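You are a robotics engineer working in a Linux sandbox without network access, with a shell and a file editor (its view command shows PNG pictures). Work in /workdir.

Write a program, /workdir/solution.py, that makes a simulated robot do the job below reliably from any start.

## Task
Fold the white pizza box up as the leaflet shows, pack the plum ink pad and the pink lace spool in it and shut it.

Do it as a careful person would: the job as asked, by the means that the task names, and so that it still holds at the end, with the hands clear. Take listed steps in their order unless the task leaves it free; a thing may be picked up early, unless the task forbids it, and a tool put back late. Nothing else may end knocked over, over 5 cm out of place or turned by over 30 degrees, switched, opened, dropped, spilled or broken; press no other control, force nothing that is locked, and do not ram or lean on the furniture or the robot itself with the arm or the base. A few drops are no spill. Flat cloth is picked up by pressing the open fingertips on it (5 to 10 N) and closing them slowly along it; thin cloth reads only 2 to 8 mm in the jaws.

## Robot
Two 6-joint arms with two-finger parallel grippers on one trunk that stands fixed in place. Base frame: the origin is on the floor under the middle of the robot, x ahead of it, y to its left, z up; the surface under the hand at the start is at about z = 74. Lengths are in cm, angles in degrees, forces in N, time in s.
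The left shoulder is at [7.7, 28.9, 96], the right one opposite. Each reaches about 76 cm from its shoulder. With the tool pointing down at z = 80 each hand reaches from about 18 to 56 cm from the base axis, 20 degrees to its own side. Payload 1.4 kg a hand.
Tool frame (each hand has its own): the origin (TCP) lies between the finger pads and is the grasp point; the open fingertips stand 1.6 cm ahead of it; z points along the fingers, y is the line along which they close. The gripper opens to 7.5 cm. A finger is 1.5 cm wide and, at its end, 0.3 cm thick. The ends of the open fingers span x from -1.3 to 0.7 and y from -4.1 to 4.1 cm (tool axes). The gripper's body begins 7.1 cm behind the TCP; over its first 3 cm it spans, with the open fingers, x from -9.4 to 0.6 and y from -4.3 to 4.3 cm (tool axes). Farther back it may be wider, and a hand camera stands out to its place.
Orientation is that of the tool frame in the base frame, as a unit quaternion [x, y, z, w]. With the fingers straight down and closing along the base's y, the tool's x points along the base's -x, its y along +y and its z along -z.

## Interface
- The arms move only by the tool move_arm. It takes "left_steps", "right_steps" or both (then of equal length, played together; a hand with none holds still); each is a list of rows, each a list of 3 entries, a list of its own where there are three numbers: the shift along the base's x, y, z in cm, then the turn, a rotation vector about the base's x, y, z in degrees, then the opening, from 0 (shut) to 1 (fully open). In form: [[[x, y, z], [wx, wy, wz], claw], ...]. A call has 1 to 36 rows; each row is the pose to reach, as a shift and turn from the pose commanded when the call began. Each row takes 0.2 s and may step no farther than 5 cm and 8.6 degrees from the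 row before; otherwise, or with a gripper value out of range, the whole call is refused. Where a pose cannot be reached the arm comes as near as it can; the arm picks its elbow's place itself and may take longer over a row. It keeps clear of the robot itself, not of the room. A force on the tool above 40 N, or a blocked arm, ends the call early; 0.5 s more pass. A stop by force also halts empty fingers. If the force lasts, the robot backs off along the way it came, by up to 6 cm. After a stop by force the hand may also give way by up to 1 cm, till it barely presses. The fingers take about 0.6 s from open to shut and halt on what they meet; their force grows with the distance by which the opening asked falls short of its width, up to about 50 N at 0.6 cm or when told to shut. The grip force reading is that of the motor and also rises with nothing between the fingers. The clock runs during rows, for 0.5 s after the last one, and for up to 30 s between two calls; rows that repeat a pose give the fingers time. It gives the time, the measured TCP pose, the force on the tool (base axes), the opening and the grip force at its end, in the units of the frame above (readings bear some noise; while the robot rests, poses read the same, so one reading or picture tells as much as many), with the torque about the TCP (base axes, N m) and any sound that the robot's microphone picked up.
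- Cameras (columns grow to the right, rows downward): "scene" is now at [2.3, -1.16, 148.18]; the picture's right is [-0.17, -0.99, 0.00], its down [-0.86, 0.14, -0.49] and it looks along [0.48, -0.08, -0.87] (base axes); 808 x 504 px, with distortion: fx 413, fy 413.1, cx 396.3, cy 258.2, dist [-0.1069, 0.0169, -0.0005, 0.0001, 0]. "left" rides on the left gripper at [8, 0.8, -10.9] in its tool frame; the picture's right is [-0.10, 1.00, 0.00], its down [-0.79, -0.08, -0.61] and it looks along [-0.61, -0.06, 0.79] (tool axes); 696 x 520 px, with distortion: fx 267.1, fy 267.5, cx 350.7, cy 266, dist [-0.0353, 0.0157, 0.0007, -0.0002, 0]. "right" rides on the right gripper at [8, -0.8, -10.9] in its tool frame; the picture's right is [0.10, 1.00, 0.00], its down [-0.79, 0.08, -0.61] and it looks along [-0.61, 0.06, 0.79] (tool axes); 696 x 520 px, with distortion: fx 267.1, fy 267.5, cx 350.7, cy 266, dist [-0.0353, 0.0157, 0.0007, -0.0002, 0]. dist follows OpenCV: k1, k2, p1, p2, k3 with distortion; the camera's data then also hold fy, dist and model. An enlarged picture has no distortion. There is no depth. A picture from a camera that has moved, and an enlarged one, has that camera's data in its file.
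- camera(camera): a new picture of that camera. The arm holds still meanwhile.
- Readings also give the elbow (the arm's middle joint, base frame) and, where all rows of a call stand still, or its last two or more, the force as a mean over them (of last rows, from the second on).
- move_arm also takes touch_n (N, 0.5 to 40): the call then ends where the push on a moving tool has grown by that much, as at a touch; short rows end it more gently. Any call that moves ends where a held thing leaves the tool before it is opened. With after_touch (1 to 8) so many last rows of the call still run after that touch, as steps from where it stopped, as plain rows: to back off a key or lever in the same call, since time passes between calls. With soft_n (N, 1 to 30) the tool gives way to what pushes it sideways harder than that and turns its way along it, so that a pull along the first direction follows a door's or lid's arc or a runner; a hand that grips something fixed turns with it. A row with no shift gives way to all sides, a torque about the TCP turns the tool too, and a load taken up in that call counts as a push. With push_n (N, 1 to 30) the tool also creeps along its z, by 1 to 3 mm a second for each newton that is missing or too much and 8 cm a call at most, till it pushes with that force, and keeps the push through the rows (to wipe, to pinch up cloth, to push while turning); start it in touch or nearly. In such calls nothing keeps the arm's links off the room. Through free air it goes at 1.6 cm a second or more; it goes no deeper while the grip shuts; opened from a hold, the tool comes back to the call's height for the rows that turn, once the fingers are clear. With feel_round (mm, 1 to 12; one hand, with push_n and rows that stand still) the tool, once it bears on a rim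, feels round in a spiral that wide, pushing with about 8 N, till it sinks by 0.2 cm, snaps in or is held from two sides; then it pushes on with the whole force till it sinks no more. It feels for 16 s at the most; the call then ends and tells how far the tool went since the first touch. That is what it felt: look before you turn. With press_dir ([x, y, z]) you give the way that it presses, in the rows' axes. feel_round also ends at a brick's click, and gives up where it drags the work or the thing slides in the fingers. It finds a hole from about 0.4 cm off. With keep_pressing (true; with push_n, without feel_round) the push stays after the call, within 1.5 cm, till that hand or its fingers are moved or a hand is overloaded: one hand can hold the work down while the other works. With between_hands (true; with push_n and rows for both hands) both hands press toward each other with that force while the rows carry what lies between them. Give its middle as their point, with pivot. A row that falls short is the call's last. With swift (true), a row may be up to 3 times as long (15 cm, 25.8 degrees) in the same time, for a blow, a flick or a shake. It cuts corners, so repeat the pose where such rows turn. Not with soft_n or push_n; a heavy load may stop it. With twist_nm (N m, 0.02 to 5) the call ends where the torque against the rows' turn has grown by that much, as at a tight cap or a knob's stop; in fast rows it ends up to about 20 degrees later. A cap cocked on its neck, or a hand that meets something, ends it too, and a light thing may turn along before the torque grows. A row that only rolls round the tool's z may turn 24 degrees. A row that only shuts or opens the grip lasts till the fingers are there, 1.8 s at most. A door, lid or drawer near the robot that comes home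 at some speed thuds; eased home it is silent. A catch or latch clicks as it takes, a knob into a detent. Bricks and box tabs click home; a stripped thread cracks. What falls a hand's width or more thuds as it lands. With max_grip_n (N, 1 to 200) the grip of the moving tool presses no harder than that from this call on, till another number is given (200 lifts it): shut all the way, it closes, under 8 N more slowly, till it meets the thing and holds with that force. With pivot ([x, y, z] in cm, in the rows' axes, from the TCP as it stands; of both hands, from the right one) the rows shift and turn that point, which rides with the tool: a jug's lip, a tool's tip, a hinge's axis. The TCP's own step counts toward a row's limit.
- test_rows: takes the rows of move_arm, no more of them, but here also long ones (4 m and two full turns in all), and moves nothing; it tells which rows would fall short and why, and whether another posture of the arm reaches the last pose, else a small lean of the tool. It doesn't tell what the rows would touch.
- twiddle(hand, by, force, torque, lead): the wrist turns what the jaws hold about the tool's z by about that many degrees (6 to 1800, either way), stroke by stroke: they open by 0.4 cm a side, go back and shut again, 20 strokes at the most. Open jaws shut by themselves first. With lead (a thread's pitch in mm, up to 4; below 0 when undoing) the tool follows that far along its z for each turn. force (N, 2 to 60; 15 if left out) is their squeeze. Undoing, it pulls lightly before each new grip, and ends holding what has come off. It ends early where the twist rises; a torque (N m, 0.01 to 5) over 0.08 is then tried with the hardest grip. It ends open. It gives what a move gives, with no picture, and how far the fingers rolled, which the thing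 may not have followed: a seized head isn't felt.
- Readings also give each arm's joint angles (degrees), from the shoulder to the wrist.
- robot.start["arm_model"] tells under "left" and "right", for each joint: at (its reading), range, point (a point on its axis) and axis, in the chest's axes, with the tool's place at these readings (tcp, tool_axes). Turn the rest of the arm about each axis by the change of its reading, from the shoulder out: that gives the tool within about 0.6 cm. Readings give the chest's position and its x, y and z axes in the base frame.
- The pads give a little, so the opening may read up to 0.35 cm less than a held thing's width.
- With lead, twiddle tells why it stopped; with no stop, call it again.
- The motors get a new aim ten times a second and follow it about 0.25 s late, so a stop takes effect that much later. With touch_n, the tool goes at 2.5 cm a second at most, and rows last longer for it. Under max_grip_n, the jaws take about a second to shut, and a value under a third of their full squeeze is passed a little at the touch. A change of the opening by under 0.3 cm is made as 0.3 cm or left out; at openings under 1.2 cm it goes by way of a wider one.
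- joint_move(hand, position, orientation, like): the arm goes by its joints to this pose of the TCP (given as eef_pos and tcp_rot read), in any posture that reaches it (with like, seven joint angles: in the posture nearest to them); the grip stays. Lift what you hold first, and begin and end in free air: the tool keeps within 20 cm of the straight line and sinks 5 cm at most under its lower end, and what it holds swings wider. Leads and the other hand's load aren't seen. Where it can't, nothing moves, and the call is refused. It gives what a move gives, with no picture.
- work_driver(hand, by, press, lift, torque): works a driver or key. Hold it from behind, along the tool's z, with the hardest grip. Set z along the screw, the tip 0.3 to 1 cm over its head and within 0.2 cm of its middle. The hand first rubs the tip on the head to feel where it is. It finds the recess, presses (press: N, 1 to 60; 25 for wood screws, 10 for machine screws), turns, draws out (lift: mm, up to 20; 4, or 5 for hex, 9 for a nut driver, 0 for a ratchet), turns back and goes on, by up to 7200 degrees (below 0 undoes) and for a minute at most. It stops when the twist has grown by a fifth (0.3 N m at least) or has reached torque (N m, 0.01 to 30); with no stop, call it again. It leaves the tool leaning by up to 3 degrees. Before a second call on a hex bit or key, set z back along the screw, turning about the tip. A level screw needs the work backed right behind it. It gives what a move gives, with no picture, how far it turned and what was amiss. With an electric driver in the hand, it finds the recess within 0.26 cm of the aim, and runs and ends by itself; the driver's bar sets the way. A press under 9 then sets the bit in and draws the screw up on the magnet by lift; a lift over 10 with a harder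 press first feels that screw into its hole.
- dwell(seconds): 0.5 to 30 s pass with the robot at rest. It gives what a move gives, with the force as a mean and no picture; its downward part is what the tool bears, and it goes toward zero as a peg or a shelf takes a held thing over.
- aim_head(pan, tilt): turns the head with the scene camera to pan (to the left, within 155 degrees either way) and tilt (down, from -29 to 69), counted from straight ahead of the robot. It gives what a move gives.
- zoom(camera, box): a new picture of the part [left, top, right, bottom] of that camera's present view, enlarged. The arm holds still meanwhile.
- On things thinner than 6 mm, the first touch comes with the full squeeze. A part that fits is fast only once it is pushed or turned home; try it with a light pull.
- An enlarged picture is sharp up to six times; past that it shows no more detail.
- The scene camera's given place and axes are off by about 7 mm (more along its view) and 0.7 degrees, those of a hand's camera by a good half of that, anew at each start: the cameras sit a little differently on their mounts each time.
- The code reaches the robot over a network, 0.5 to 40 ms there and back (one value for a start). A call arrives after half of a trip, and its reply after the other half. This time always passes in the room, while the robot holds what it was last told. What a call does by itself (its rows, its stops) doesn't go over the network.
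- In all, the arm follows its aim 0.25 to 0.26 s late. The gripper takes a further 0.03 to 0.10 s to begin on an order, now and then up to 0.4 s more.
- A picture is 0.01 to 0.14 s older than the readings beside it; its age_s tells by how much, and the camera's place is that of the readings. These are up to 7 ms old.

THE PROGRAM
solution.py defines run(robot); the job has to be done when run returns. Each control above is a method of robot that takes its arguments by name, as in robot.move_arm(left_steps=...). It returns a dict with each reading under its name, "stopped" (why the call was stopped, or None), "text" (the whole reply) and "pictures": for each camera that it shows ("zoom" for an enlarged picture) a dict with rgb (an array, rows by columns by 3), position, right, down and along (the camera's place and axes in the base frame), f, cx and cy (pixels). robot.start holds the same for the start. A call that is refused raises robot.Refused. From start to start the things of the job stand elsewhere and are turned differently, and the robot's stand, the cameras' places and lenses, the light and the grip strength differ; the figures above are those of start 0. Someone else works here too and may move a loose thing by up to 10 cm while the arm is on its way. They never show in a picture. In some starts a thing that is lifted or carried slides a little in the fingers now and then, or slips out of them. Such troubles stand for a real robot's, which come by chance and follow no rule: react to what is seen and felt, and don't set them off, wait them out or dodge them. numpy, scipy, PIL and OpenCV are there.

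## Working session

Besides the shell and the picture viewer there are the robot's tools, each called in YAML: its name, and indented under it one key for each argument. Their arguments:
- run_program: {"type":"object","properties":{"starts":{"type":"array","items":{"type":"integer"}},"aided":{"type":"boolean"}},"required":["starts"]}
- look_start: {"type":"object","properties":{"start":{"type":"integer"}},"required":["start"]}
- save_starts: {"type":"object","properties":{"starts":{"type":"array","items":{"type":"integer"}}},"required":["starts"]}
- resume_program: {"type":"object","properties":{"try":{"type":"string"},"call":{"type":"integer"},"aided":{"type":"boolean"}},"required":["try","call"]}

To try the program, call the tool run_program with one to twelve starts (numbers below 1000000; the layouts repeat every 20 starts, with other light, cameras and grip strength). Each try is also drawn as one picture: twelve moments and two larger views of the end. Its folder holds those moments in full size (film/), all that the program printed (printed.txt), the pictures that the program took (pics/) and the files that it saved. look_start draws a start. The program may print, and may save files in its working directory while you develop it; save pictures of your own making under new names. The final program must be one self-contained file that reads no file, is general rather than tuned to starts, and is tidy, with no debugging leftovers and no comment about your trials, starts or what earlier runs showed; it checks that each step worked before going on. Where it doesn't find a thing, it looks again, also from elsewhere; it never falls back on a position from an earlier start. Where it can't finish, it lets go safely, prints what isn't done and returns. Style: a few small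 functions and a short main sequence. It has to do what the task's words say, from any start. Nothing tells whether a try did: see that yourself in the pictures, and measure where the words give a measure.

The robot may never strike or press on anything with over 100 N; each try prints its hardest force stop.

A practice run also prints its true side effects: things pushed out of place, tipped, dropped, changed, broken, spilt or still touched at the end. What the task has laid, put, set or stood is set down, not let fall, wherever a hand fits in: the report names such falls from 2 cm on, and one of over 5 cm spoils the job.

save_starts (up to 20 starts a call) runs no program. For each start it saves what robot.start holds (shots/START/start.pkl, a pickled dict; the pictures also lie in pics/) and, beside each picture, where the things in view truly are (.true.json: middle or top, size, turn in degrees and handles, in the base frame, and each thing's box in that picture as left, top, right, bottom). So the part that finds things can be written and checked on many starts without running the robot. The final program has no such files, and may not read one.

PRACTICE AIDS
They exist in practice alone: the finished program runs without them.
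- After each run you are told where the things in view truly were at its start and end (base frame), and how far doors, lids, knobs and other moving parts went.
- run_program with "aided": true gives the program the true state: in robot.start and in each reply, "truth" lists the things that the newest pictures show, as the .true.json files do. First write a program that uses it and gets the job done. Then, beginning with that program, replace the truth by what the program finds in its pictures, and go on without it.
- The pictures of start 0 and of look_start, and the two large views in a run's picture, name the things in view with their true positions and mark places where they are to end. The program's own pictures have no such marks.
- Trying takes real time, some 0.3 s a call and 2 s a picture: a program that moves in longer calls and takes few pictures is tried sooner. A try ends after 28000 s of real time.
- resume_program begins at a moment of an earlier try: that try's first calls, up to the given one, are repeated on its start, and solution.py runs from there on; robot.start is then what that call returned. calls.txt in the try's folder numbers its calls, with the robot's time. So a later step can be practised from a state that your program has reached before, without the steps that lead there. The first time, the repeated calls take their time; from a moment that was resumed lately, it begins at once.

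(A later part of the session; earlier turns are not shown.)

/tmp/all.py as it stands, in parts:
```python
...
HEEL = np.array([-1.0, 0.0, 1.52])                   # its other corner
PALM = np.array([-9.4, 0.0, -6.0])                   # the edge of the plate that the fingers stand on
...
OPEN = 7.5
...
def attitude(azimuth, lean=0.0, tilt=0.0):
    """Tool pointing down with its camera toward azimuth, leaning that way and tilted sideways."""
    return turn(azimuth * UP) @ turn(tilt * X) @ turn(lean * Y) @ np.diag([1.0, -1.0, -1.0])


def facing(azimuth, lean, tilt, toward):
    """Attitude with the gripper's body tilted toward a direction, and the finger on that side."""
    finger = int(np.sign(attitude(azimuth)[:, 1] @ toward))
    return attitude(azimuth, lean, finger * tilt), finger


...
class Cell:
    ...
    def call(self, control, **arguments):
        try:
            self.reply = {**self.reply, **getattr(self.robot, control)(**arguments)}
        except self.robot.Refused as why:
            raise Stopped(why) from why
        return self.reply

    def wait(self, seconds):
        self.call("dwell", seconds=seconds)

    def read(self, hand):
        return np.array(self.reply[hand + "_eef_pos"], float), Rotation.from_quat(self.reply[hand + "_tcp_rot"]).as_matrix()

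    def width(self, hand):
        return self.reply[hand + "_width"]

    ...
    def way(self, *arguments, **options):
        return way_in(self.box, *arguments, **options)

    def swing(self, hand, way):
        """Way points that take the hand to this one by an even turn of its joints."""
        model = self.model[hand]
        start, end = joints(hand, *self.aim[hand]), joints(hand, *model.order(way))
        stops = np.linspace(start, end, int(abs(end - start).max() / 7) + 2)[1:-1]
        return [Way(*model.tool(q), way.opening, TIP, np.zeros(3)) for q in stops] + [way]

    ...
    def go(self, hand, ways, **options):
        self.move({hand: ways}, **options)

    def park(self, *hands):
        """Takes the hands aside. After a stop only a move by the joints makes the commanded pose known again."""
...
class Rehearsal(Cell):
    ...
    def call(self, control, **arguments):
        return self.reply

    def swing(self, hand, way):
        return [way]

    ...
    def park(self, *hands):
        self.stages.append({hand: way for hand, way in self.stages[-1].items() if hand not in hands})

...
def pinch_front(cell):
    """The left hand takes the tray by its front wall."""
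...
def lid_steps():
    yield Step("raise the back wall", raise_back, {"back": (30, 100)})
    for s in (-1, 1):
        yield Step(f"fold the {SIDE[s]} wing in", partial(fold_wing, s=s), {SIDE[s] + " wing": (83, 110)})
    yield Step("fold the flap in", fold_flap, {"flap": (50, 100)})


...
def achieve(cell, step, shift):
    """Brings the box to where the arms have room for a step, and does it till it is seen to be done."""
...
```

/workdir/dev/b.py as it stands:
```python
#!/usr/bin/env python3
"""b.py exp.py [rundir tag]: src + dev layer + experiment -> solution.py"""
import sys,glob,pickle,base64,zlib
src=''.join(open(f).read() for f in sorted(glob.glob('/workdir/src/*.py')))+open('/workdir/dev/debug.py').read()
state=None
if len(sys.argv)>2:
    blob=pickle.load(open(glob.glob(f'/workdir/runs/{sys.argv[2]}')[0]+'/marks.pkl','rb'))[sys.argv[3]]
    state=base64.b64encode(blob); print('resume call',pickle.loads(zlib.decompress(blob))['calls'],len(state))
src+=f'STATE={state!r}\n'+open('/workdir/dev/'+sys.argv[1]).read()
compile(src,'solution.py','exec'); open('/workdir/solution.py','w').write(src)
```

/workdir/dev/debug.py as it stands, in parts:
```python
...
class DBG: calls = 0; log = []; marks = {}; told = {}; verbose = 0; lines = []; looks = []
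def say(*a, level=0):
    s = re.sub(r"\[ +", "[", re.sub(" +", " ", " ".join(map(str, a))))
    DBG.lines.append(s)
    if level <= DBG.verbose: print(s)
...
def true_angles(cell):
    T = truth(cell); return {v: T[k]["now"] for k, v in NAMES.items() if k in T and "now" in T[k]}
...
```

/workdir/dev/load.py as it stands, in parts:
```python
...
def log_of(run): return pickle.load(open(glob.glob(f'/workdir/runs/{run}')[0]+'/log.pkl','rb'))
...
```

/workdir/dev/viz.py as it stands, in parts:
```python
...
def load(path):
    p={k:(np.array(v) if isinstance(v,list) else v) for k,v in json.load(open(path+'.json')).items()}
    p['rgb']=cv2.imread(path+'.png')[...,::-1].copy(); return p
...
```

```bash
cd /workdir; cat dev/debug.py; cat dev/load.py; cat dev/sub.py; ls runs | tail -15; ls runs/070*
```

```text
# ================================================================ DEV LAYER
import pickle, base64, zlib, time, signal
np.set_printoptions(precision=2, suppress=True, linewidth=200)
NAMES = {"left side": "far", "right side": "near", "left front ear": "far front ear", "right front ear": "near front ear", "left back ear": "far back ear", "right back ear": "near back ear", "front wall": "front", "wall top": "top", "inner wall": "inner", "back wall": "back", "lid": "lid", "lid flap": "flap", "left lid wing": "far wing", "right lid wing": "near wing"}
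SHORT = lambda n: n if " " not in n else "".join(w[0] for w in n.split())
class DBG: calls = 0; log = []; marks = {}; told = {}; verbose = 0; lines = []; looks = []
def say(*a, level=0):
    s = re.sub(r"\[ +", "[", re.sub(" +", " ", " ".join(map(str, a))))
    DBG.lines.append(s)
    if level <= DBG.verbose: print(s)
def truth(cell):
    t = cell.reply.get("truth") or []
    return {x["name"].replace("white pizza box ", ""): x for x in (t["things"] if isinstance(t, dict) else t)}
def true_place(cell):
    b = truth(cell).get("white pizza box")
    return None if not b or "centre" not in b else np.array([*b["centre"][:2], (b["yaw"] + 360) % 360 - 180, b["tilt"]])
def true_angles(cell):
    T = truth(cell); return {v: T[k]["now"] for k, v in NAMES.items() if k in T and "now" in T[k]}
_call = Cell.call
def call(self, control, **k):
    r = _call(self, control, **k); DBG.calls += 1
    A = true_angles(self); ch = {n: a for n, a in A.items() if abs(a - DBG.told.get(n, 0)) >= 1.5}; DBG.told.update(ch)
    import traceback
    where = "<".join(f.name for f in traceback.extract_stack()[::-1] if f.name not in ("call", "play", "move", "go", "<module>", "<lambda>", "run", "achieve", "_achieve", "look_", "do_job", "experiment", "persist", "prepare", "touch_") and "solution" in f.filename)[:26]
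    DBG.log.append((DBG.calls, control, where, dict(self.aim), {a: b for a, b in r.items() if a not in ("pictures", "arm_model")}))
    heard = [l for l in r["text"].split("\n") if "heard" in l]
    if control == "move_arm":
        s = f"#{DBG.calls} {where}"
        for h in HANDS:
            if h + "_steps" in k and self.read(h)[0][2] < 90: s += f" {h[0].upper()}{self.box[1].T @ (self.model[h].tool(joints(h, *self.read(h)))[0] - self.box[0])}|{np.linalg.norm(r[h + '_wrist_force']):.0f} w{self.width(h):.1f}"
        say(s, true_place(self), *(f"{SHORT(n)}={a:.0f}" for n, a in ch.items()), *heard, level=2)
    if r["stopped"] or "out of reach" in r["text"]: say(f"#{DBG.calls} {where} STOP", (r["stopped"] or "")[:110], [l[:150] for l in r["text"].split("\n") if "out of reach" in l], level=1 if "left the tool" in (r["stopped"] or "") else 0)
    return r
Cell.call = call
_fit = fit_box
def fit_box(*a):
    out = _fit(*a); DBG.fit = out[2]; DBG.looks.append((DBG.calls, a[0].p, a[0].R, a[3:], out)); return out
_look = Cell.look
def look_(self, *free, **expected):
    try: return _look(self, *free, **expected)
    finally:
        A, tp = true_angles(self), true_place(self)
        say(f"#{DBG.calls} look", np.round(place_of(self.box), 1), "" if tp is None else np.round(place_of(self.box) - tp[:3], 1), f"fit {DBG.fit:.2f}", *(f"{SHORT(n)}={self.angles[n]:.0f}" + (f"/{A[n]:.0f}" if n in A else "") for n in (*free, *expected)), level=1)
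Cell.look = look_
_touch = Cell.touch
def touch_(self, hand, way):
    z = self.model[hand].x[2]; _touch(self, hand, way); say(f"touch {hand} {self.model[hand].x[2] - z:.2f}", level=1)
Cell.touch = touch_
def mark(cell, tag):
    d = {k: v for k, v in cell.__dict__.items() if k not in ("robot", "reply", "model", "eye", "items")}
    d.update(x={h: (m.x, 0) for h, m in cell.model.items()}, eye={**cell.eye.__dict__, "image": None}, items={n: p for n, (_, p) in cell.items.items()}, calls=DBG.calls)
    DBG.marks[tag] = zlib.compress(pickle.dumps(d)); say("MARK", tag, DBG.calls, level=1)
def restore(cell, blob):
    d = pickle.loads(zlib.decompress(blob))
    for h, (x, droop) in d.pop("x").items(): cell.model[h].x = x
    cell.eye = Camera.__new__(Camera); cell.eye.__dict__.update(d.pop("eye"), image=np.zeros((504, 808, 3), np.float32))
    cell.items = {n: (PAD if n == PAD.name else SPOOL, p) for n, p in d.pop("items").items()}
    DBG.calls = d.pop("calls"); cell.__dict__.update(d)
    return cell
def flush():
    pickle.dump(DBG.marks, open("marks.pkl", "wb")); pickle.dump((DBG.log, DBG.looks), open("log.pkl", "wb")); open("trace.txt", "w").write("\n".join(DBG.lines))
_Stopped_init = Stopped.__init__
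def _stopped(self, *a): _Stopped_init(self, *a); say("Stopped:", str(a[0])[:60])
Stopped.__init__ = _stopped
_achieve = achieve
class Enough(Exception): pass
DBG.until = None
def achieve(cell, step, shift):
    if is_done(cell, step): return
    n = DBG.calls
    try: _achieve(cell, step, shift)
    finally:
        A = true_angles(cell)
        say(f"== {step.what} #{n}-{DBG.calls} at", np.round(place_of(cell.box)), *(f"{SHORT(k)}={cell.angles[k]:.0f}" + (f"/{A[k]:.0f}" if k in A else "") for k in "+".join(step.limits).split("+")))
    mark(cell, step.what)
    if DBG.until and DBG.until in step.what: raise Enough()
_persist = persist
def persist(cell, what, attempt):
    n = DBG.calls; _persist(cell, what, attempt); say(f"== {what} #{n}-{DBG.calls}", level=0 if "pack" in what or DBG.calls - n > 40 else 1); mark(cell, what)
    if DBG.until and DBG.until in what: raise Enough()
def run(robot):
    import resource; resource.setrlimit(resource.RLIMIT_CPU, (1500, 1500))
    DBG.calls = 0; DBG.log = []; DBG.marks = {}; DBG.told = {}; DBG.lines = []; DBG.looks = []
    cell = Cell(robot); t = time.time()
    if STATE: restore(cell, base64.b64decode(STATE))
    try: experiment(cell)
    except (Unfinished, Stopped, Enough) as why: say("ENDED:", why)
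    finally: say(f"calls {DBG.calls} real {time.time() - t:.0f}s"); flush()
"""exec this to get the final program's names (offline work)"""
import sys,pickle,json,glob,time
_src=''.join(open(f).read() for f in sorted(glob.glob('/workdir/src/*.py')))
open('/tmp/all.py','w').write(_src)
exec(compile(_src,'/tmp/all.py','exec'))
np.set_printoptions(precision=2,suppress=True,linewidth=200)
class Dummy:
    start=pickle.load(open('/workdir/shots/17/start.pkl','rb'))
def states():
    """(step, angles before) through the job"""
    c=Cell(Dummy()); c.distances=np.full(GRID.shape[:2],50.0); out=[]
    for st in [*tray_steps(),*lid_steps(),Step('shut',shut,{})]:
        out.append((st,dict(c.angles)))
        r=Rehearsal(c,partial(st.act,attempt=0)); c.angles=r.angles
        if 'lift the front' in st.what: c.angles['front']=3
    return out
import zlib
def pic(path):
    p=json.load(open(path[:-4]+'.json')); p['rgb']=cv2.imread(path)[...,::-1].copy(); return p
def cell_of(run,tag='ready'):
    d=pickle.loads(zlib.decompress(pickle.load(open(glob.glob(f'/workdir/runs/{run}')[0]+'/marks.pkl','rb'))[tag])); cell=Cell(Dummy())
    for h,(x,droop) in d.pop("x").items(): cell.model[h].x=x
    cell.eye=Camera.__new__(Camera); cell.eye.__dict__.update(d.pop("eye"),image=np.zeros((504,808,3),np.float32))
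    cell.items={n:(PAD if n==PAD.name else SPOOL,p) for n,p in d.pop("items").items()}; d.pop('calls'); cell.__dict__.update(d); return cell
def log_of(run): return pickle.load(open(glob.glob(f'/workdir/runs/{run}')[0]+'/log.pkl','rb'))
def sheet(ims,cols=3,w=530,out='/tmp/a.png'):
    ims=[cv2.imread(p) if isinstance(p,str) else np.ascontiguousarray(p[...,::-1]) for p in ims]
    ims=[cv2.resize(i,(w,int(w*i.shape[0]/i.shape[1])),interpolation=cv2.INTER_AREA) for i in ims]
    h=max(i.shape[0] for i in ims); S=np.zeros(((len(ims)+cols-1)//cols*h,cols*w,3),np.uint8)
    for k,i in enumerate(ims): S[k//cols*h:k//cols*h+i.shape[0],k%cols*w:(k%cols+1)*w]=i
    cv2.imwrite(out,S)
def sub(f,*pairs):
    f='/workdir/'+f; s=open(f).read()
    for a,b in zip(pairs[::2],pairs[1::2]):
        assert s.count(a)==1,(f,a,s.count(a)); s=s.replace(a,b)
    open(f,'w').write(s)
def fn(f,name,text):
    """replace a top-level function or a method by name"""
    import re
    f='/workdir/'+f; s=open(f).read(); m=re.search(r'^( *)def '+name+r'\(',s,re.M); assert m,name
    e=re.search(r'\n\n+(?= {0,%d}\S)|\n*\Z'%len(m[1]),s[m.start():]); 
    open(f,'w').write(s[:m.start()]+text.strip('\n')+s[m.start()+e.start():])
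058_start22
058_start26
058_start28
059_start22
060_start22
061_start22
062_start22
063_start22
064_start22
065_start22
066_start22
067_start22
068_start22
069_start22
070_start22
calls.txt
film
film.png
log.pkl
marks.pkl
pics
printed.txt
solution.py
trace.txt
```

```bash
cd /workdir; cat runs/070_start22/trace.txt
```

```text
#362 hold_down<roll_front<once R[-1.35 -4.43 10.51]|3 w0.0 [36.8 2.4 -4. 0. ] far=86 near=86 ffe=84 nfe=84 fbe=84 nbe=84 front=52 top=34 inner=20
#363 look [36.2 2.9 -4.2] [-0.5 0.5 -0.2] fit 0.94
#364 hold_down<roll_front<once R[-1.27 -4.41 2.66]|4 w0.0 [36.8 2.4 -4. 0. ]
#365 touch<hold_down<roll_front R[-1.32 -4.46 1.81]|3 w0.0 [36.8 2.4 -4. 0. ]
#366 touch<hold_down<roll_front R[-1.3 -4.28 1.75]|5 w0.0 [36.8 2.5 -4. 0. ]
#367 touch<hold_down<roll_front R[-1.19 -4.11 1.75]|6 w0.0 [36.9 2.7 -4. 0. ]
touch right -0.08
#368 hold_down<roll_front<once R[-1.44 -4.32 1.44]|8 w0.0 [36.9 2.6 -4. 0. ]
#369 roll_front<once L[-4.74 11.52 7.16]|2 w7.5 [36.9 2.6 -4. 0. ]
#370 roll_front<once L[-4.72 7.2 8.51]|12 w7.5 [36.7 2.4 -3. 0. ] ffe=102 nfe=102 front=91
#371 roll_front<once L[-4.73 8.15 7.13]|6 w3.6 [36.6 2.3 -2. 0. ]
#372 roll_front<once L[-4.83 6.09 4.34]|11 w3.1 [36.6 2.3 -2. 0. ] ffe=93 nfe=93 top=60 inner=79
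#373 roll_front<once L[-5.06 6.21 3.76]|12 w3.1 [36.6 2.3 -2. 0. ] top=61 inner=84
#374 roll_front<once L[-5.07 6.37 3.65]|18 w2.7 [36.6 2.2 -2. 0. ] inner=88
#375 roll_front<once L[-5.26 6.85 3.67]|5 w2.4 [36.5 2.3 -3. 0. ] far=89 near=89 ffe=90 nfe=90 front=88 top=86 inner=71
#375 roll_front<once STOP stopped in row 3 (left hand): the held thing left the tool; the commanded pose is now the measured one []
#376 roll_front<once L[-5.18 6.61 3.24]|24 w2.4 R[-1.59 -4.6 1.3 ]|21 w0.0 [36.5 2.3 -3. 0. ] front=90 top=89 inner=67
#377 roll_front<once L[-5.09 6.59 3.46]|11 w2.4 [36.5 2.3 -3. 0. ]
#378 roll_front<once L[-5.08 6.85 3.49]|7 w1.9 [36.5 2.3 -3. 0. ] top=84 inner=79
#379 roll_front<once L[-4.97 7.01 3.52]|8 w1.7 [36.5 2.3 -4. 0. ] top=77 inner=89
#380 roll_front<once L[-5.06 7.61 3.7 ]|1 w0.9 [36.5 2.3 -5. 0. ] top=72 inner=108
#380 roll_front<once STOP stopped in row 3 (left hand): the held thing left the tool; the commanded pose is now the measured one []
#381 roll_front<once L[-4.92 7.41 3.62]|5 w0.9 R[-1.57 -4.47 1.32]|20 w0.0 [36.4 2.3 -5. 0. ]
#382 roll_front<once L[-4.92 7.45 3.61]|6 w0.9 [36.4 2.3 -5. 0. ]
#383 roll_front<once L[-4.63 6.21 14.62]|3 w6.0 [36.5 2.3 -5. 0. ] inner=106
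#384 park<stop_holding<roll_fro [36.5 2.3 -5. 0. ]
#386 stop_holding<roll_front<on R[-1.66 -4.51 2.05]|3 w0.0 [36.4 2.3 -5. 0. ]
#387 stop_holding<roll_front<on R[-1.71 -4.64 9.95]|3 w0.0 [36.4 2.3 -5. 0. ]
#388 park<stop_holding<roll_fro [36.4 2.3 -5. 0. ]
#390 look [35.7 2.9 -4.2] [-0.7 0.6 0.8] fit 0.96 front=90/90 top=26/73 inner=83/106 far=85 near=91
== lock the inner wall #361-390 at [36. 3. -4.] front=90/90 top=26/73 inner=83/106
MARK lock the inner wall 390
ENDED: 
calls 390 real 91s
```

View /workdir/runs/070_start22/film.png

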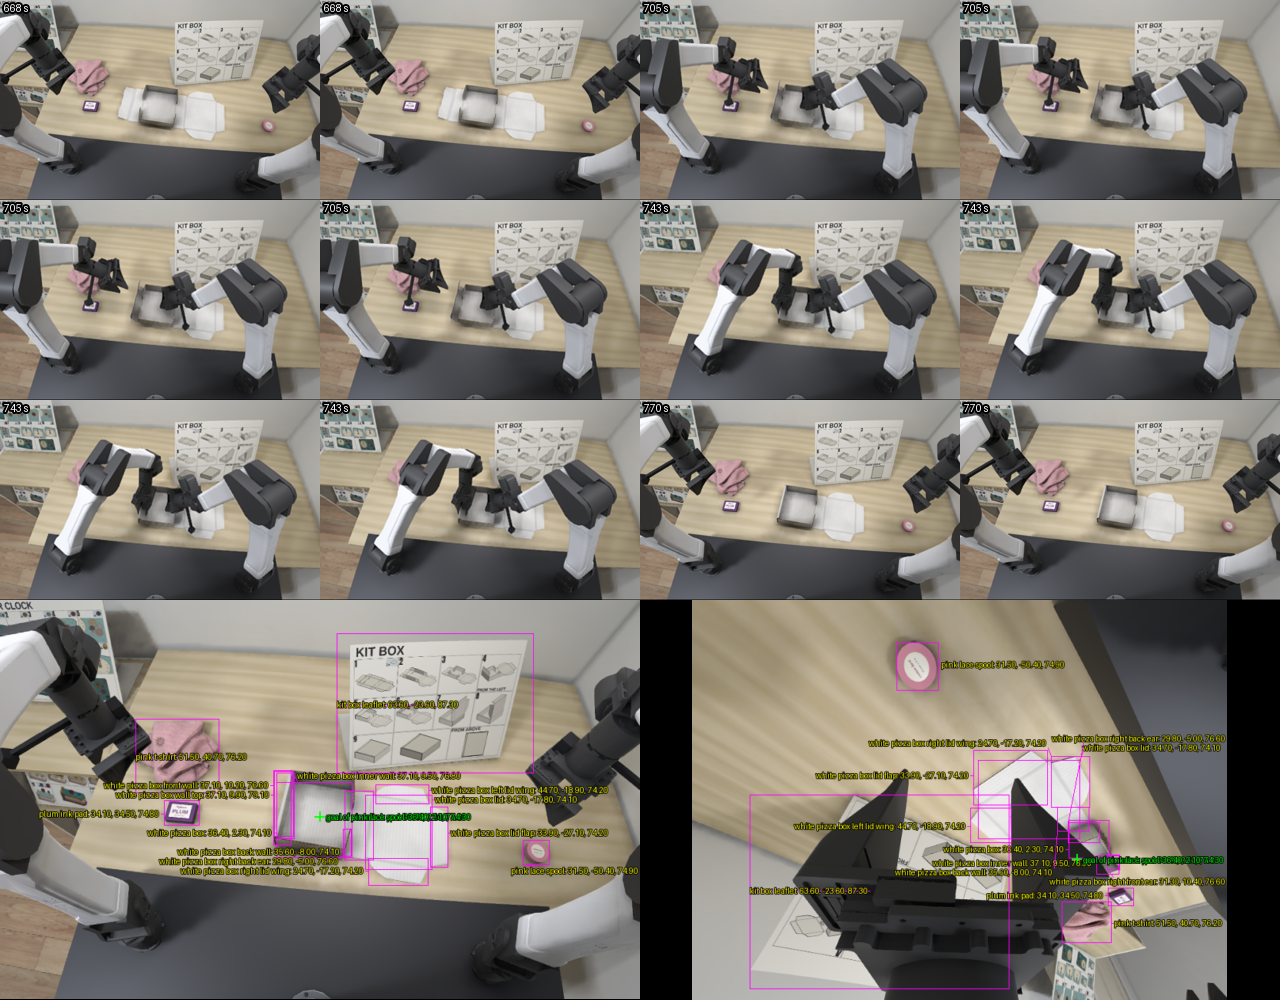

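```bash
cd /workdir; cat > /tmp/t8.py <<'E'
exec(open('/workdir/dev/load.py').read())
log,looks=log_of('070*')
for n,c,w,aim,r in log:
    if n in (380,381):
        print(n, [l for l in r['text'].split('\n') if not l.startswith(('left_','right_','chest'))][:8])
        print([k for k in r.keys()])
r=log[-1][4]
t=r['truth']; 
for x in (t['things'] if isinstance(t,dict) else t):
    if 'wall' in x['name'] or x['name']=='white pizza box': print(x)
E
python3 /tmp/t8.py; grep -n -i "click" runs/041*/printed.txt | head; ls runs/041*
```

```text
380 ['t: 753.6', "left joints allow a turn about the tool's z of: [140.0, -100.0]", 'head pan, tilt: [4.9, 63.0]', 'stopped in row 3 (left hand): the held thing left the tool; the commanded pose is now the measured one']
['stopped', 'text', 't', 'left_eef_pos', 'left_tcp_rot', 'left_wrist_force', 'left_moment', 'left_width', 'left_grip_force', 'left_joint angles', 'left_elbow', 'right_eef_pos', 'right_tcp_rot', 'right_wrist_force', 'right_moment', 'right_width', 'right_grip_force', 'right_joint angles', 'right_elbow', 'chest position', 'chest axes', 'head pan, tilt', '2.63 times; it has an f, cx and cy of its own', 'truth', "right joints allow a turn about the tool's z of", '2.78 times; it has an f, cx and cy of its own', "left joints allow a turn about the tool's z of", 'left_mean force', 'right_mean force', 'stopped in row 3 (left hand)']
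381 ['t: 755.5', "left joints allow a turn about the tool's z of: [140.0, -100.0]", "right joints allow a turn about the tool's z of: [100.0, -140.0]", 'head pan, tilt: [4.9, 63.0]']
['stopped', 'text', 't', 'left_eef_pos', 'left_tcp_rot', 'left_wrist_force', 'left_moment', 'left_width', 'left_grip_force', 'left_joint angles', 'left_elbow', 'right_eef_pos', 'right_tcp_rot', 'right_wrist_force', 'right_moment', 'right_width', 'right_grip_force', 'right_joint angles', 'right_elbow', 'chest position', 'chest axes', 'head pan, tilt', '2.63 times; it has an f, cx and cy of its own', 'truth', "right joints allow a turn about the tool's z of", '2.78 times; it has an f, cx and cy of its own', "left joints allow a turn about the tool's z of", 'left_mean force', 'right_mean force', 'stopped in row 3 (left hand)']
{'name': 'white pizza box', 'centre': [36.4, 2.3, 74.1], 'size': [17.3, 15.8, 0.3], 'yaw': 175.0, 'tilt': 0, 'foot_top_z': [74.0, 74.3]}
{'name': 'white pizza box wall top', 'centre': [37.1, 9.9, 79.1], 'moves': 'turns', 'axis': [1.0, -0.09, 0.0], 'pivot': [37.1, 10.2, 79.0], 'now': 72.7, 'shut_open': [90.0, 0.0]}
{'name': 'white pizza box front wall', 'centre': [37.1, 10.2, 76.6], 'moves': 'turns', 'axis': [1.0, -0.09, 0.0], 'pivot': [37.1, 10.2, 74.1], 'now': 89.7, 'shut_open': [90.0, 0.0]}
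{'name': 'white pizza box inner wall', 'centre': [37.1, 9.5, 76.8], 'handles': [[37.1, 9.5, 75.2]], 'moves': 'turns', 'axis': [1.0, -0.09, 0.0], 'pivot': [37.1, 9.6, 79.2], 'now': 106.1, 'shut_open': [90.0, 0.0]}
{'name': 'white pizza box back wall', 'centre': [35.6, -8.0, 74.1], 'moves': 'turns', 'axis': [-1.0, 0.09, 0.0], 'pivot': [35.8, -5.6, 74.1], 'now': 0.0, 'shut_open': [90.0, 0.0]}
4:SOUND heard: click, click
calls.txt
film
film.png
log.pkl
pics
printed.txt
solution.py
states.pkl
```

```bash
cd /workdir; cat > dev/x3.py <<'E'
def experiment(cell):
    DBG.verbose = 1; DBG.until = "flap"
    cell.angles.update(top=80, inner=100, far=89, near=89)
    DBG.verbose = 2
    pinch_front(cell)
    cell.wait(1)
    say(true_angles(cell), cell.width("left"))
    DBG.verbose = 0
    for step in lid_steps():
        achieve(cell, step, carry)
E
python3 dev/b.py x3.py '070*' "lock the inner wall"
```

```text
resume call 390 74048
```

resume_program:
  try: "070_start22"
  call: 390
  aided: true

```text
start 22: the program ran to its end; ended at 912 s after 48 calls; force stops 0; side effects: kit box front is still touched; kit box inner is still touched; picture: runs/071_start22/film.png
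truly, at the start (base frame, cm): white pizza box middle [30.9, -10.5, 74.1], turned 155.0 degrees; plum ink pad middle [36.0, 17.7, 74.8], turned -82.0 degrees; white pizza box inside top [30.8, -10.7, 74.3], turned 155.0 degrees; pink lace spool middle [31.5, -50.4, 74.9], turned -100.0 degrees; white pizza box right front ear middle [25.3, 3.6, 74.1], turned to -0.0 degrees (shut 90.0, open 0.0); white pizza box left lid wing middle [31.4, -33.3, 74.1], turned to 0.0 degrees (shut 90.0, open 0.0); white pizza box front wall middle [35.2, -1.2, 74.1], turned to -0.0 degrees (shut 90.0, open 0.0); white pizza box wall top middle [36.4, 1.3, 74.1], turned to -0.0 degrees (shut 90.0, open 0.0); white pizza box right side middle [20.8, -5.9, 74.1], turned to 0.0 degrees (shut 90.0, open 0.0); white pizza box inner wall middle [37.5, 3.8, 74.1], turned to 0.0 degrees (shut 90.0, open 0.0); white pizza box lid middle [22.4, -28.8, 74.1], turned to -0.0 degrees (shut 90.0, open 0.0); white pizza box left back ear middle [36.5, -24.5, 74.1], turned to 0.0 degrees (shut 90.0, open 0.0); white pizza box lid flap middle [18.4, -37.3, 74.1], turned to 0.0 degrees (shut 90.0, open 0.0); white pizza box back wall middle [26.5, -19.9, 74.1], turned to -0.0 degrees (shut 90.0, open 0.0); white pizza box left front ear middle [45.3, -5.7, 74.1], turned to -0.0 degrees (shut 90.0, open 0.0); white pizza box right back ear middle [16.5, -15.2, 74.1], turned to 0.0 degrees (shut 90.0, open 0.0)
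truly, at the end (base frame, cm): white pizza box middle [39.1, 5.4, 74.2], turned 180.0 degrees; plum ink pad middle [34.1, 34.5, 74.8], turned -89.0 degrees; white pizza box inside top [39.1, 5.2, 74.3], turned 180.0 degrees; pink lace spool middle [31.5, -50.4, 74.9], turned -100.0 degrees; white pizza box inner wall middle [39.1, 12.6, 76.9], turned to 107.8 degrees (shut 90.0, open 0.0); white pizza box front wall middle [39.1, 13.3, 76.7], turned to 90.0 degrees (shut 90.0, open 0.0); white pizza box wall top middle [39.1, 12.9, 79.1], turned to 72.5 degrees (shut 90.0, open 0.0); white pizza box right front ear middle [33.3, 13.0, 76.7], turned to 89.6 degrees (shut 90.0, open 0.0); white pizza box right side middle [30.4, 5.4, 76.6], turned to 88.5 degrees (shut 90.0, open 0.0); white pizza box left side middle [47.8, 5.4, 76.6], turned to 88.6 degrees (shut 90.0, open 0.0); white pizza box right back ear middle [33.1, -2.4, 76.6], turned to 84.6 degrees (shut 90.0, open 0.0); white pizza box left back ear middle [45.1, -2.5, 76.6], turned to 84.8 degrees (shut 90.0, open 0.0); white pizza box back wall middle [39.1, -4.3, 75.8], turned to 42.1 degrees (shut 90.0, open 0.0); white pizza box lid middle [39.1, -11.6, 82.3], turned to 0.1 degrees (shut 90.0, open 0.0); white pizza box right lid wing middle [30.9, -10.6, 83.9], turned to 89.5 degrees (shut 90.0, open 0.0); white pizza box left lid wing middle [47.3, -10.6, 83.9], turned to 88.9 degrees (shut 90.0, open 0.0)
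truly, parts that move: white pizza box right front ear turns from 90 (shut) to 0 (open) degrees: -0 at the start, -0 to 102.7 on the way, 89.6 at the end; white pizza box left lid wing turns from 90 (shut) to 0 (open) degrees: 0 at the start, 0 to 150.4 on the way, 88.9 at the end; white pizza box front wall turns from 90 (shut) to 0 (open) degrees: -0 at the start, -0 to 91.2 on the way, 90 at the end; white pizza box wall top turns from 90 (shut) to 0 (open) degrees: -0 at the start, -0 to 89 on the way, 72.5 at the end; white pizza box right side turns from 90 (shut) to 0 (open) degrees: 0 at the start, 0 to 89.2 on the way, 88.5 at the end; white pizza box inner wall turns from 90 (shut) to 0 (open) degrees: 0 at the start, 0 to 108.8 on the way, 107.8 at the end; white pizza box lid turns from 90 (shut) to 0 (open) degrees: -0 at the start, -2.8 to 14.1 on the way, 0.1 at the end; white pizza box left back ear turns from 90 (shut) to 0 (open) degrees: 0 at the start, 0 to 90.1 on the way, 84.8 at the end
#391 pinch_front L[-0.82 7.54 11.62]|4 w4.0 [36.4 2.3 -5. 0. ] far=89 near=89 ffe=90 nfe=90 fbe=84 nbe=84 front=90 top=73 inner=106
#392 look [36. 2.8 -5. ] [-0.4 0.5 -0. ] fit 0.98
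#393 pinch_front L[-0.71 7.51 2.9 ]|3 w0.8 [36.4 2.1 -5. 0. ]
#394 pinch_front L[-0.71 7.51 2.9 ]|3 w0.8 [36.4 2.1 -5. 0. ]
{'far': 89.1, 'near': 88.9, 'far front ear': 89.6, 'near front ear': 89.6, 'far back ear': 83.7, 'near back ear': 83.4, 'front': 90.0, 'top': 73.5, 'inner': 106.8, 'back': -0.0, 'lid': -0.0, 'flap': 0.1} 0.83
== raise the back wall #395-406 at [36. 2. -6.] back=45/42
== fold the near wing in #406-417 at [43. 19. -0.] nw=88
== fold the far wing in #417-428 at [37. 17. -14.] fw=89
== fold the flap in #428-438 at [39. 6. 1.] flap=64
ENDED: 
calls 438 real 295s
```

View /workdir/runs/071_start22/film.png

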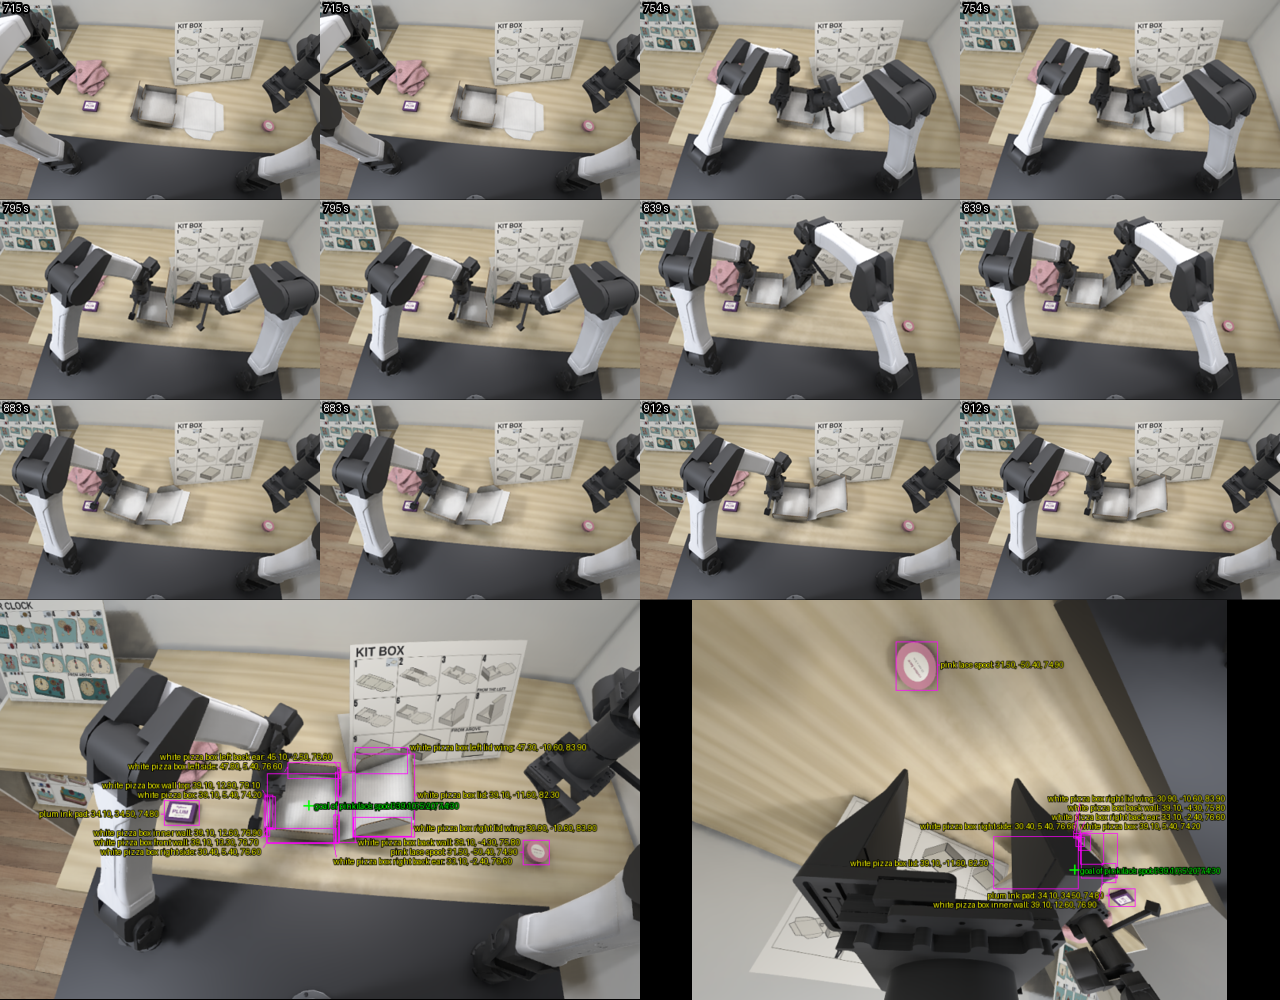

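```bash
cd /workdir; tail -n +6 runs/071_start22/trace.txt | cut -c1-170
```

```text
#396 pinch_front<raise_back L[-0.71 7.51 2.9 ]|2 w0.8 [36.4 2.1 -5. 0. ]
#397 raise_back L[-0.73 8.45 2.9 ]|4 w0.8 [36.4 2.6 -5. 14. ]
#398 raise_back R[0.18 -29.03 6.96]|5 w0.0 [36.4 2.6 -5. 14. ]
#399 raise_back L[-0.59 7.22 3.02]|4 w0.8 R[0.19 -28.18 9.31]|4 w0.0 [36.6 1.8 -5. 2. ] lid=12 flap=2
#400 raise_back [36.7 2. -5. 1. ] nbe=85
#401 raise_back R[0.1 -13.12 8.63]|5 w0.0 [36.6 2.6 -5. 0. ] fbe=87 nbe=87 back=62 lid=8
#402 raise_back R[0.18 -8.14 8.75]|7 w0.0 [36.6 2.7 -5. 0. ] fbe=90 nbe=90 back=91 lid=14
#404 raise_back [36.6 2.5 -5. 0. ] fbe=85 nbe=85 back=42 lid=0
#405 park<raise_back [36.6 2.4 -5. 0. ]
#406 look [36.1 2.4 -5.5] [-0.5 -0. -0.5] fit 0.97 back=45/42 lid=-2/0
== raise the back wall #395-406 at [36. 2. -6.] back=45/42
MARK raise the back wall 406
#407 pinch_front<carry L[-0.65 7.64 3. ]|4 w0.8 [36.7 2. -5. 0. ]
#408 carry L[3.94 25.38 2.92]|4 w0.8 [43.6 19.1 0. 1. ]
#409 look [43.2 19. -0.4] [-0.4 -0.1 -0.4] fit 0.97 back=45/41 lid=-3/0
#410 pinch_front<fold_wing L[-0.64 7.69 2.97]|3 w0.8 [43.7 18.7 -1. 1. ]
#411 fold_wing R[-11.96 -20.79 12.2 ]|4 w7.2 [43.7 18.7 -1. 1. ]
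#412 fold_wing R[-11.83 -20.3 12.67]|2 w0.2 [43.7 18.6 -1. 1. ] lid=-2 nw=15
#413 fold_wing [43.7 18.7 0. 1. ] lid=7 flap=-4 nw=151
#415 fold_wing [43.8 18.6 0. 1. ] lid=-0 flap=-1 nw=90
#416 park<fold_wing [43.8 18.6 0. 1. ]
#417 look [43.3 18.5 -0.4] [-0.5 -0.1 -0.4] fit 0.96 back=44/40 lid=-4/-0 nw=88
== fold the near wing in #406-417 at [43. 19. -0.] nw=88
MARK fold the near wing in 417
#418 pinch_front<carry L[-0.58 7.69 2.95]|3 w0.8 [43.9 18.2 0. 1. ] inner=108 back=40
#419 carry L[-4.82 6.3 2.81]|3 w0.8 [37.7 16.8 -15. 0. ]
#420 look [37.2 17.3 -14.6] [-0.5 0.5 0.4] fit 0.98 back=42/40 lid=-4/-0
#421 pinch_front<fold_wing L[-0.65 7.56 2.86]|1 w0.8 [37.7 16.7 -15. 0. ]
#422 fold_wing R[11.91 -21.46 11.73]|3 w7.0 [37.7 16.7 -15. 0. ]
#423 fold_wing R[11.93 -21.04 11.99]|4 w0.2 [37.8 16.7 -15. 0. ] lid=-3 fw=14
#424 fold_wing [37.7 16.7 -14. 0. ] lid=14 fw=150
#426 fold_wing [37.7 16.8 -14. 0. ] lid=-0 fw=89
#427 park<fold_wing [37.7 16.7 -14. 0. ]
#428 look [37.3 17.3 -13.8] [-0.4 0.6 0.2] fit 0.98 back=41/40 lid=-3/-0 fw=89
== fold the far wing in #417-428 at [37. 17. -14.] fw=89
MARK fold the far wing in 428
#429 pinch_front<carry L[-0.67 7.57 2.86]|1 w0.8 [37.7 16.7 -14. 0. ]
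#430 carry L[1.42 -3.46 3.01]|4 w0.8 [39. 5.5 0. 1. ]
#431 look [38.6 5.9 0. ] [-0.4 0.4 0. ] fit 0.95 back=40/40 lid=-2/-0
#432 pinch_front<fold_flap L[-0.71 7.59 2.96]|4 w0.8 [39. 5.4 0. 0. ]
#433 fold_flap R[0.64 -25.69 14.37]|3 w0.2 [39.1 5.4 0. 0. ]
#434 fold_flap R[0.75 -20.13 14.54]|5 w0.2 [39.1 5.4 0. 0. ] lid=2 flap=104
#436 fold_flap [39.1 5.4 0. 0. ] lid=0 flap=60
#437 park<fold_flap [39.1 5.4 0. 0. ] back=42
#438 look [38.6 6. 0.8] [-0.5 0.6 0.8] fit 0.94 back=40/42 lid=1/0 flap=64
== fold the flap in #428-438 at [39. 6. 1.] flap=64
MARK fold the flap in 438
ENDED: 
calls 438 real 295s
```

```bash
cd /workdir; cat > dev/x3.py <<'E'
def experiment(cell):
    DBG.verbose = 2
    cell.angles.update(top=80, inner=100, far=89, near=89)
    def peek():
        cell.go("right", cell.swing("right", cell.way((0, -3, 7), attitude(-90, 20), OPEN)))
        cell.call("camera", camera="right")
        cell.call("zoom", camera="right", box=[200, 100, 500, 325])
        cell.park("right")
    peek()
    def at(v, w, opening, tilt, force=(0, 0), u=-4.5, part=HEEL):
        R, outer = facing(180, -25, tilt, Y)
        return cell.way((u, v, w), R, opening, 0, (0, *force), part)
    def pressing(w, opening, down):
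        return [at(7.56, w, opening, 0, (0, -down), 6.3, PALM)] * 3
    cell.go("left", cell.swing("left", at(7.56, 9, 3, 0)) + [at(7.56, 3, 3, 0)])
    for stop in ((5.6, 1.6, 0), (5.3, 1.3, 4), (5.2, 1.3, 9), (5.15, 1.3, 14), (5.05, 1.3, 19), (5.05, 1.0, 19), (5.05, 0.6, 19), (5.05, 0.6, 24), (5.3, 0.6, 4), (5.6, 2, 0)):
        cell.go("left", pressing(*stop), cm=0.6)
    cell.go("left", [at(7.56, 3, 3, 0), at(7.56, 9, 3, 0)])
    cell.park("left"); cell.wait(5)
    peek()
E
python3 dev/b.py x3.py '070*' "lock the inner wall"
```

```text
resume call 390 74048
```

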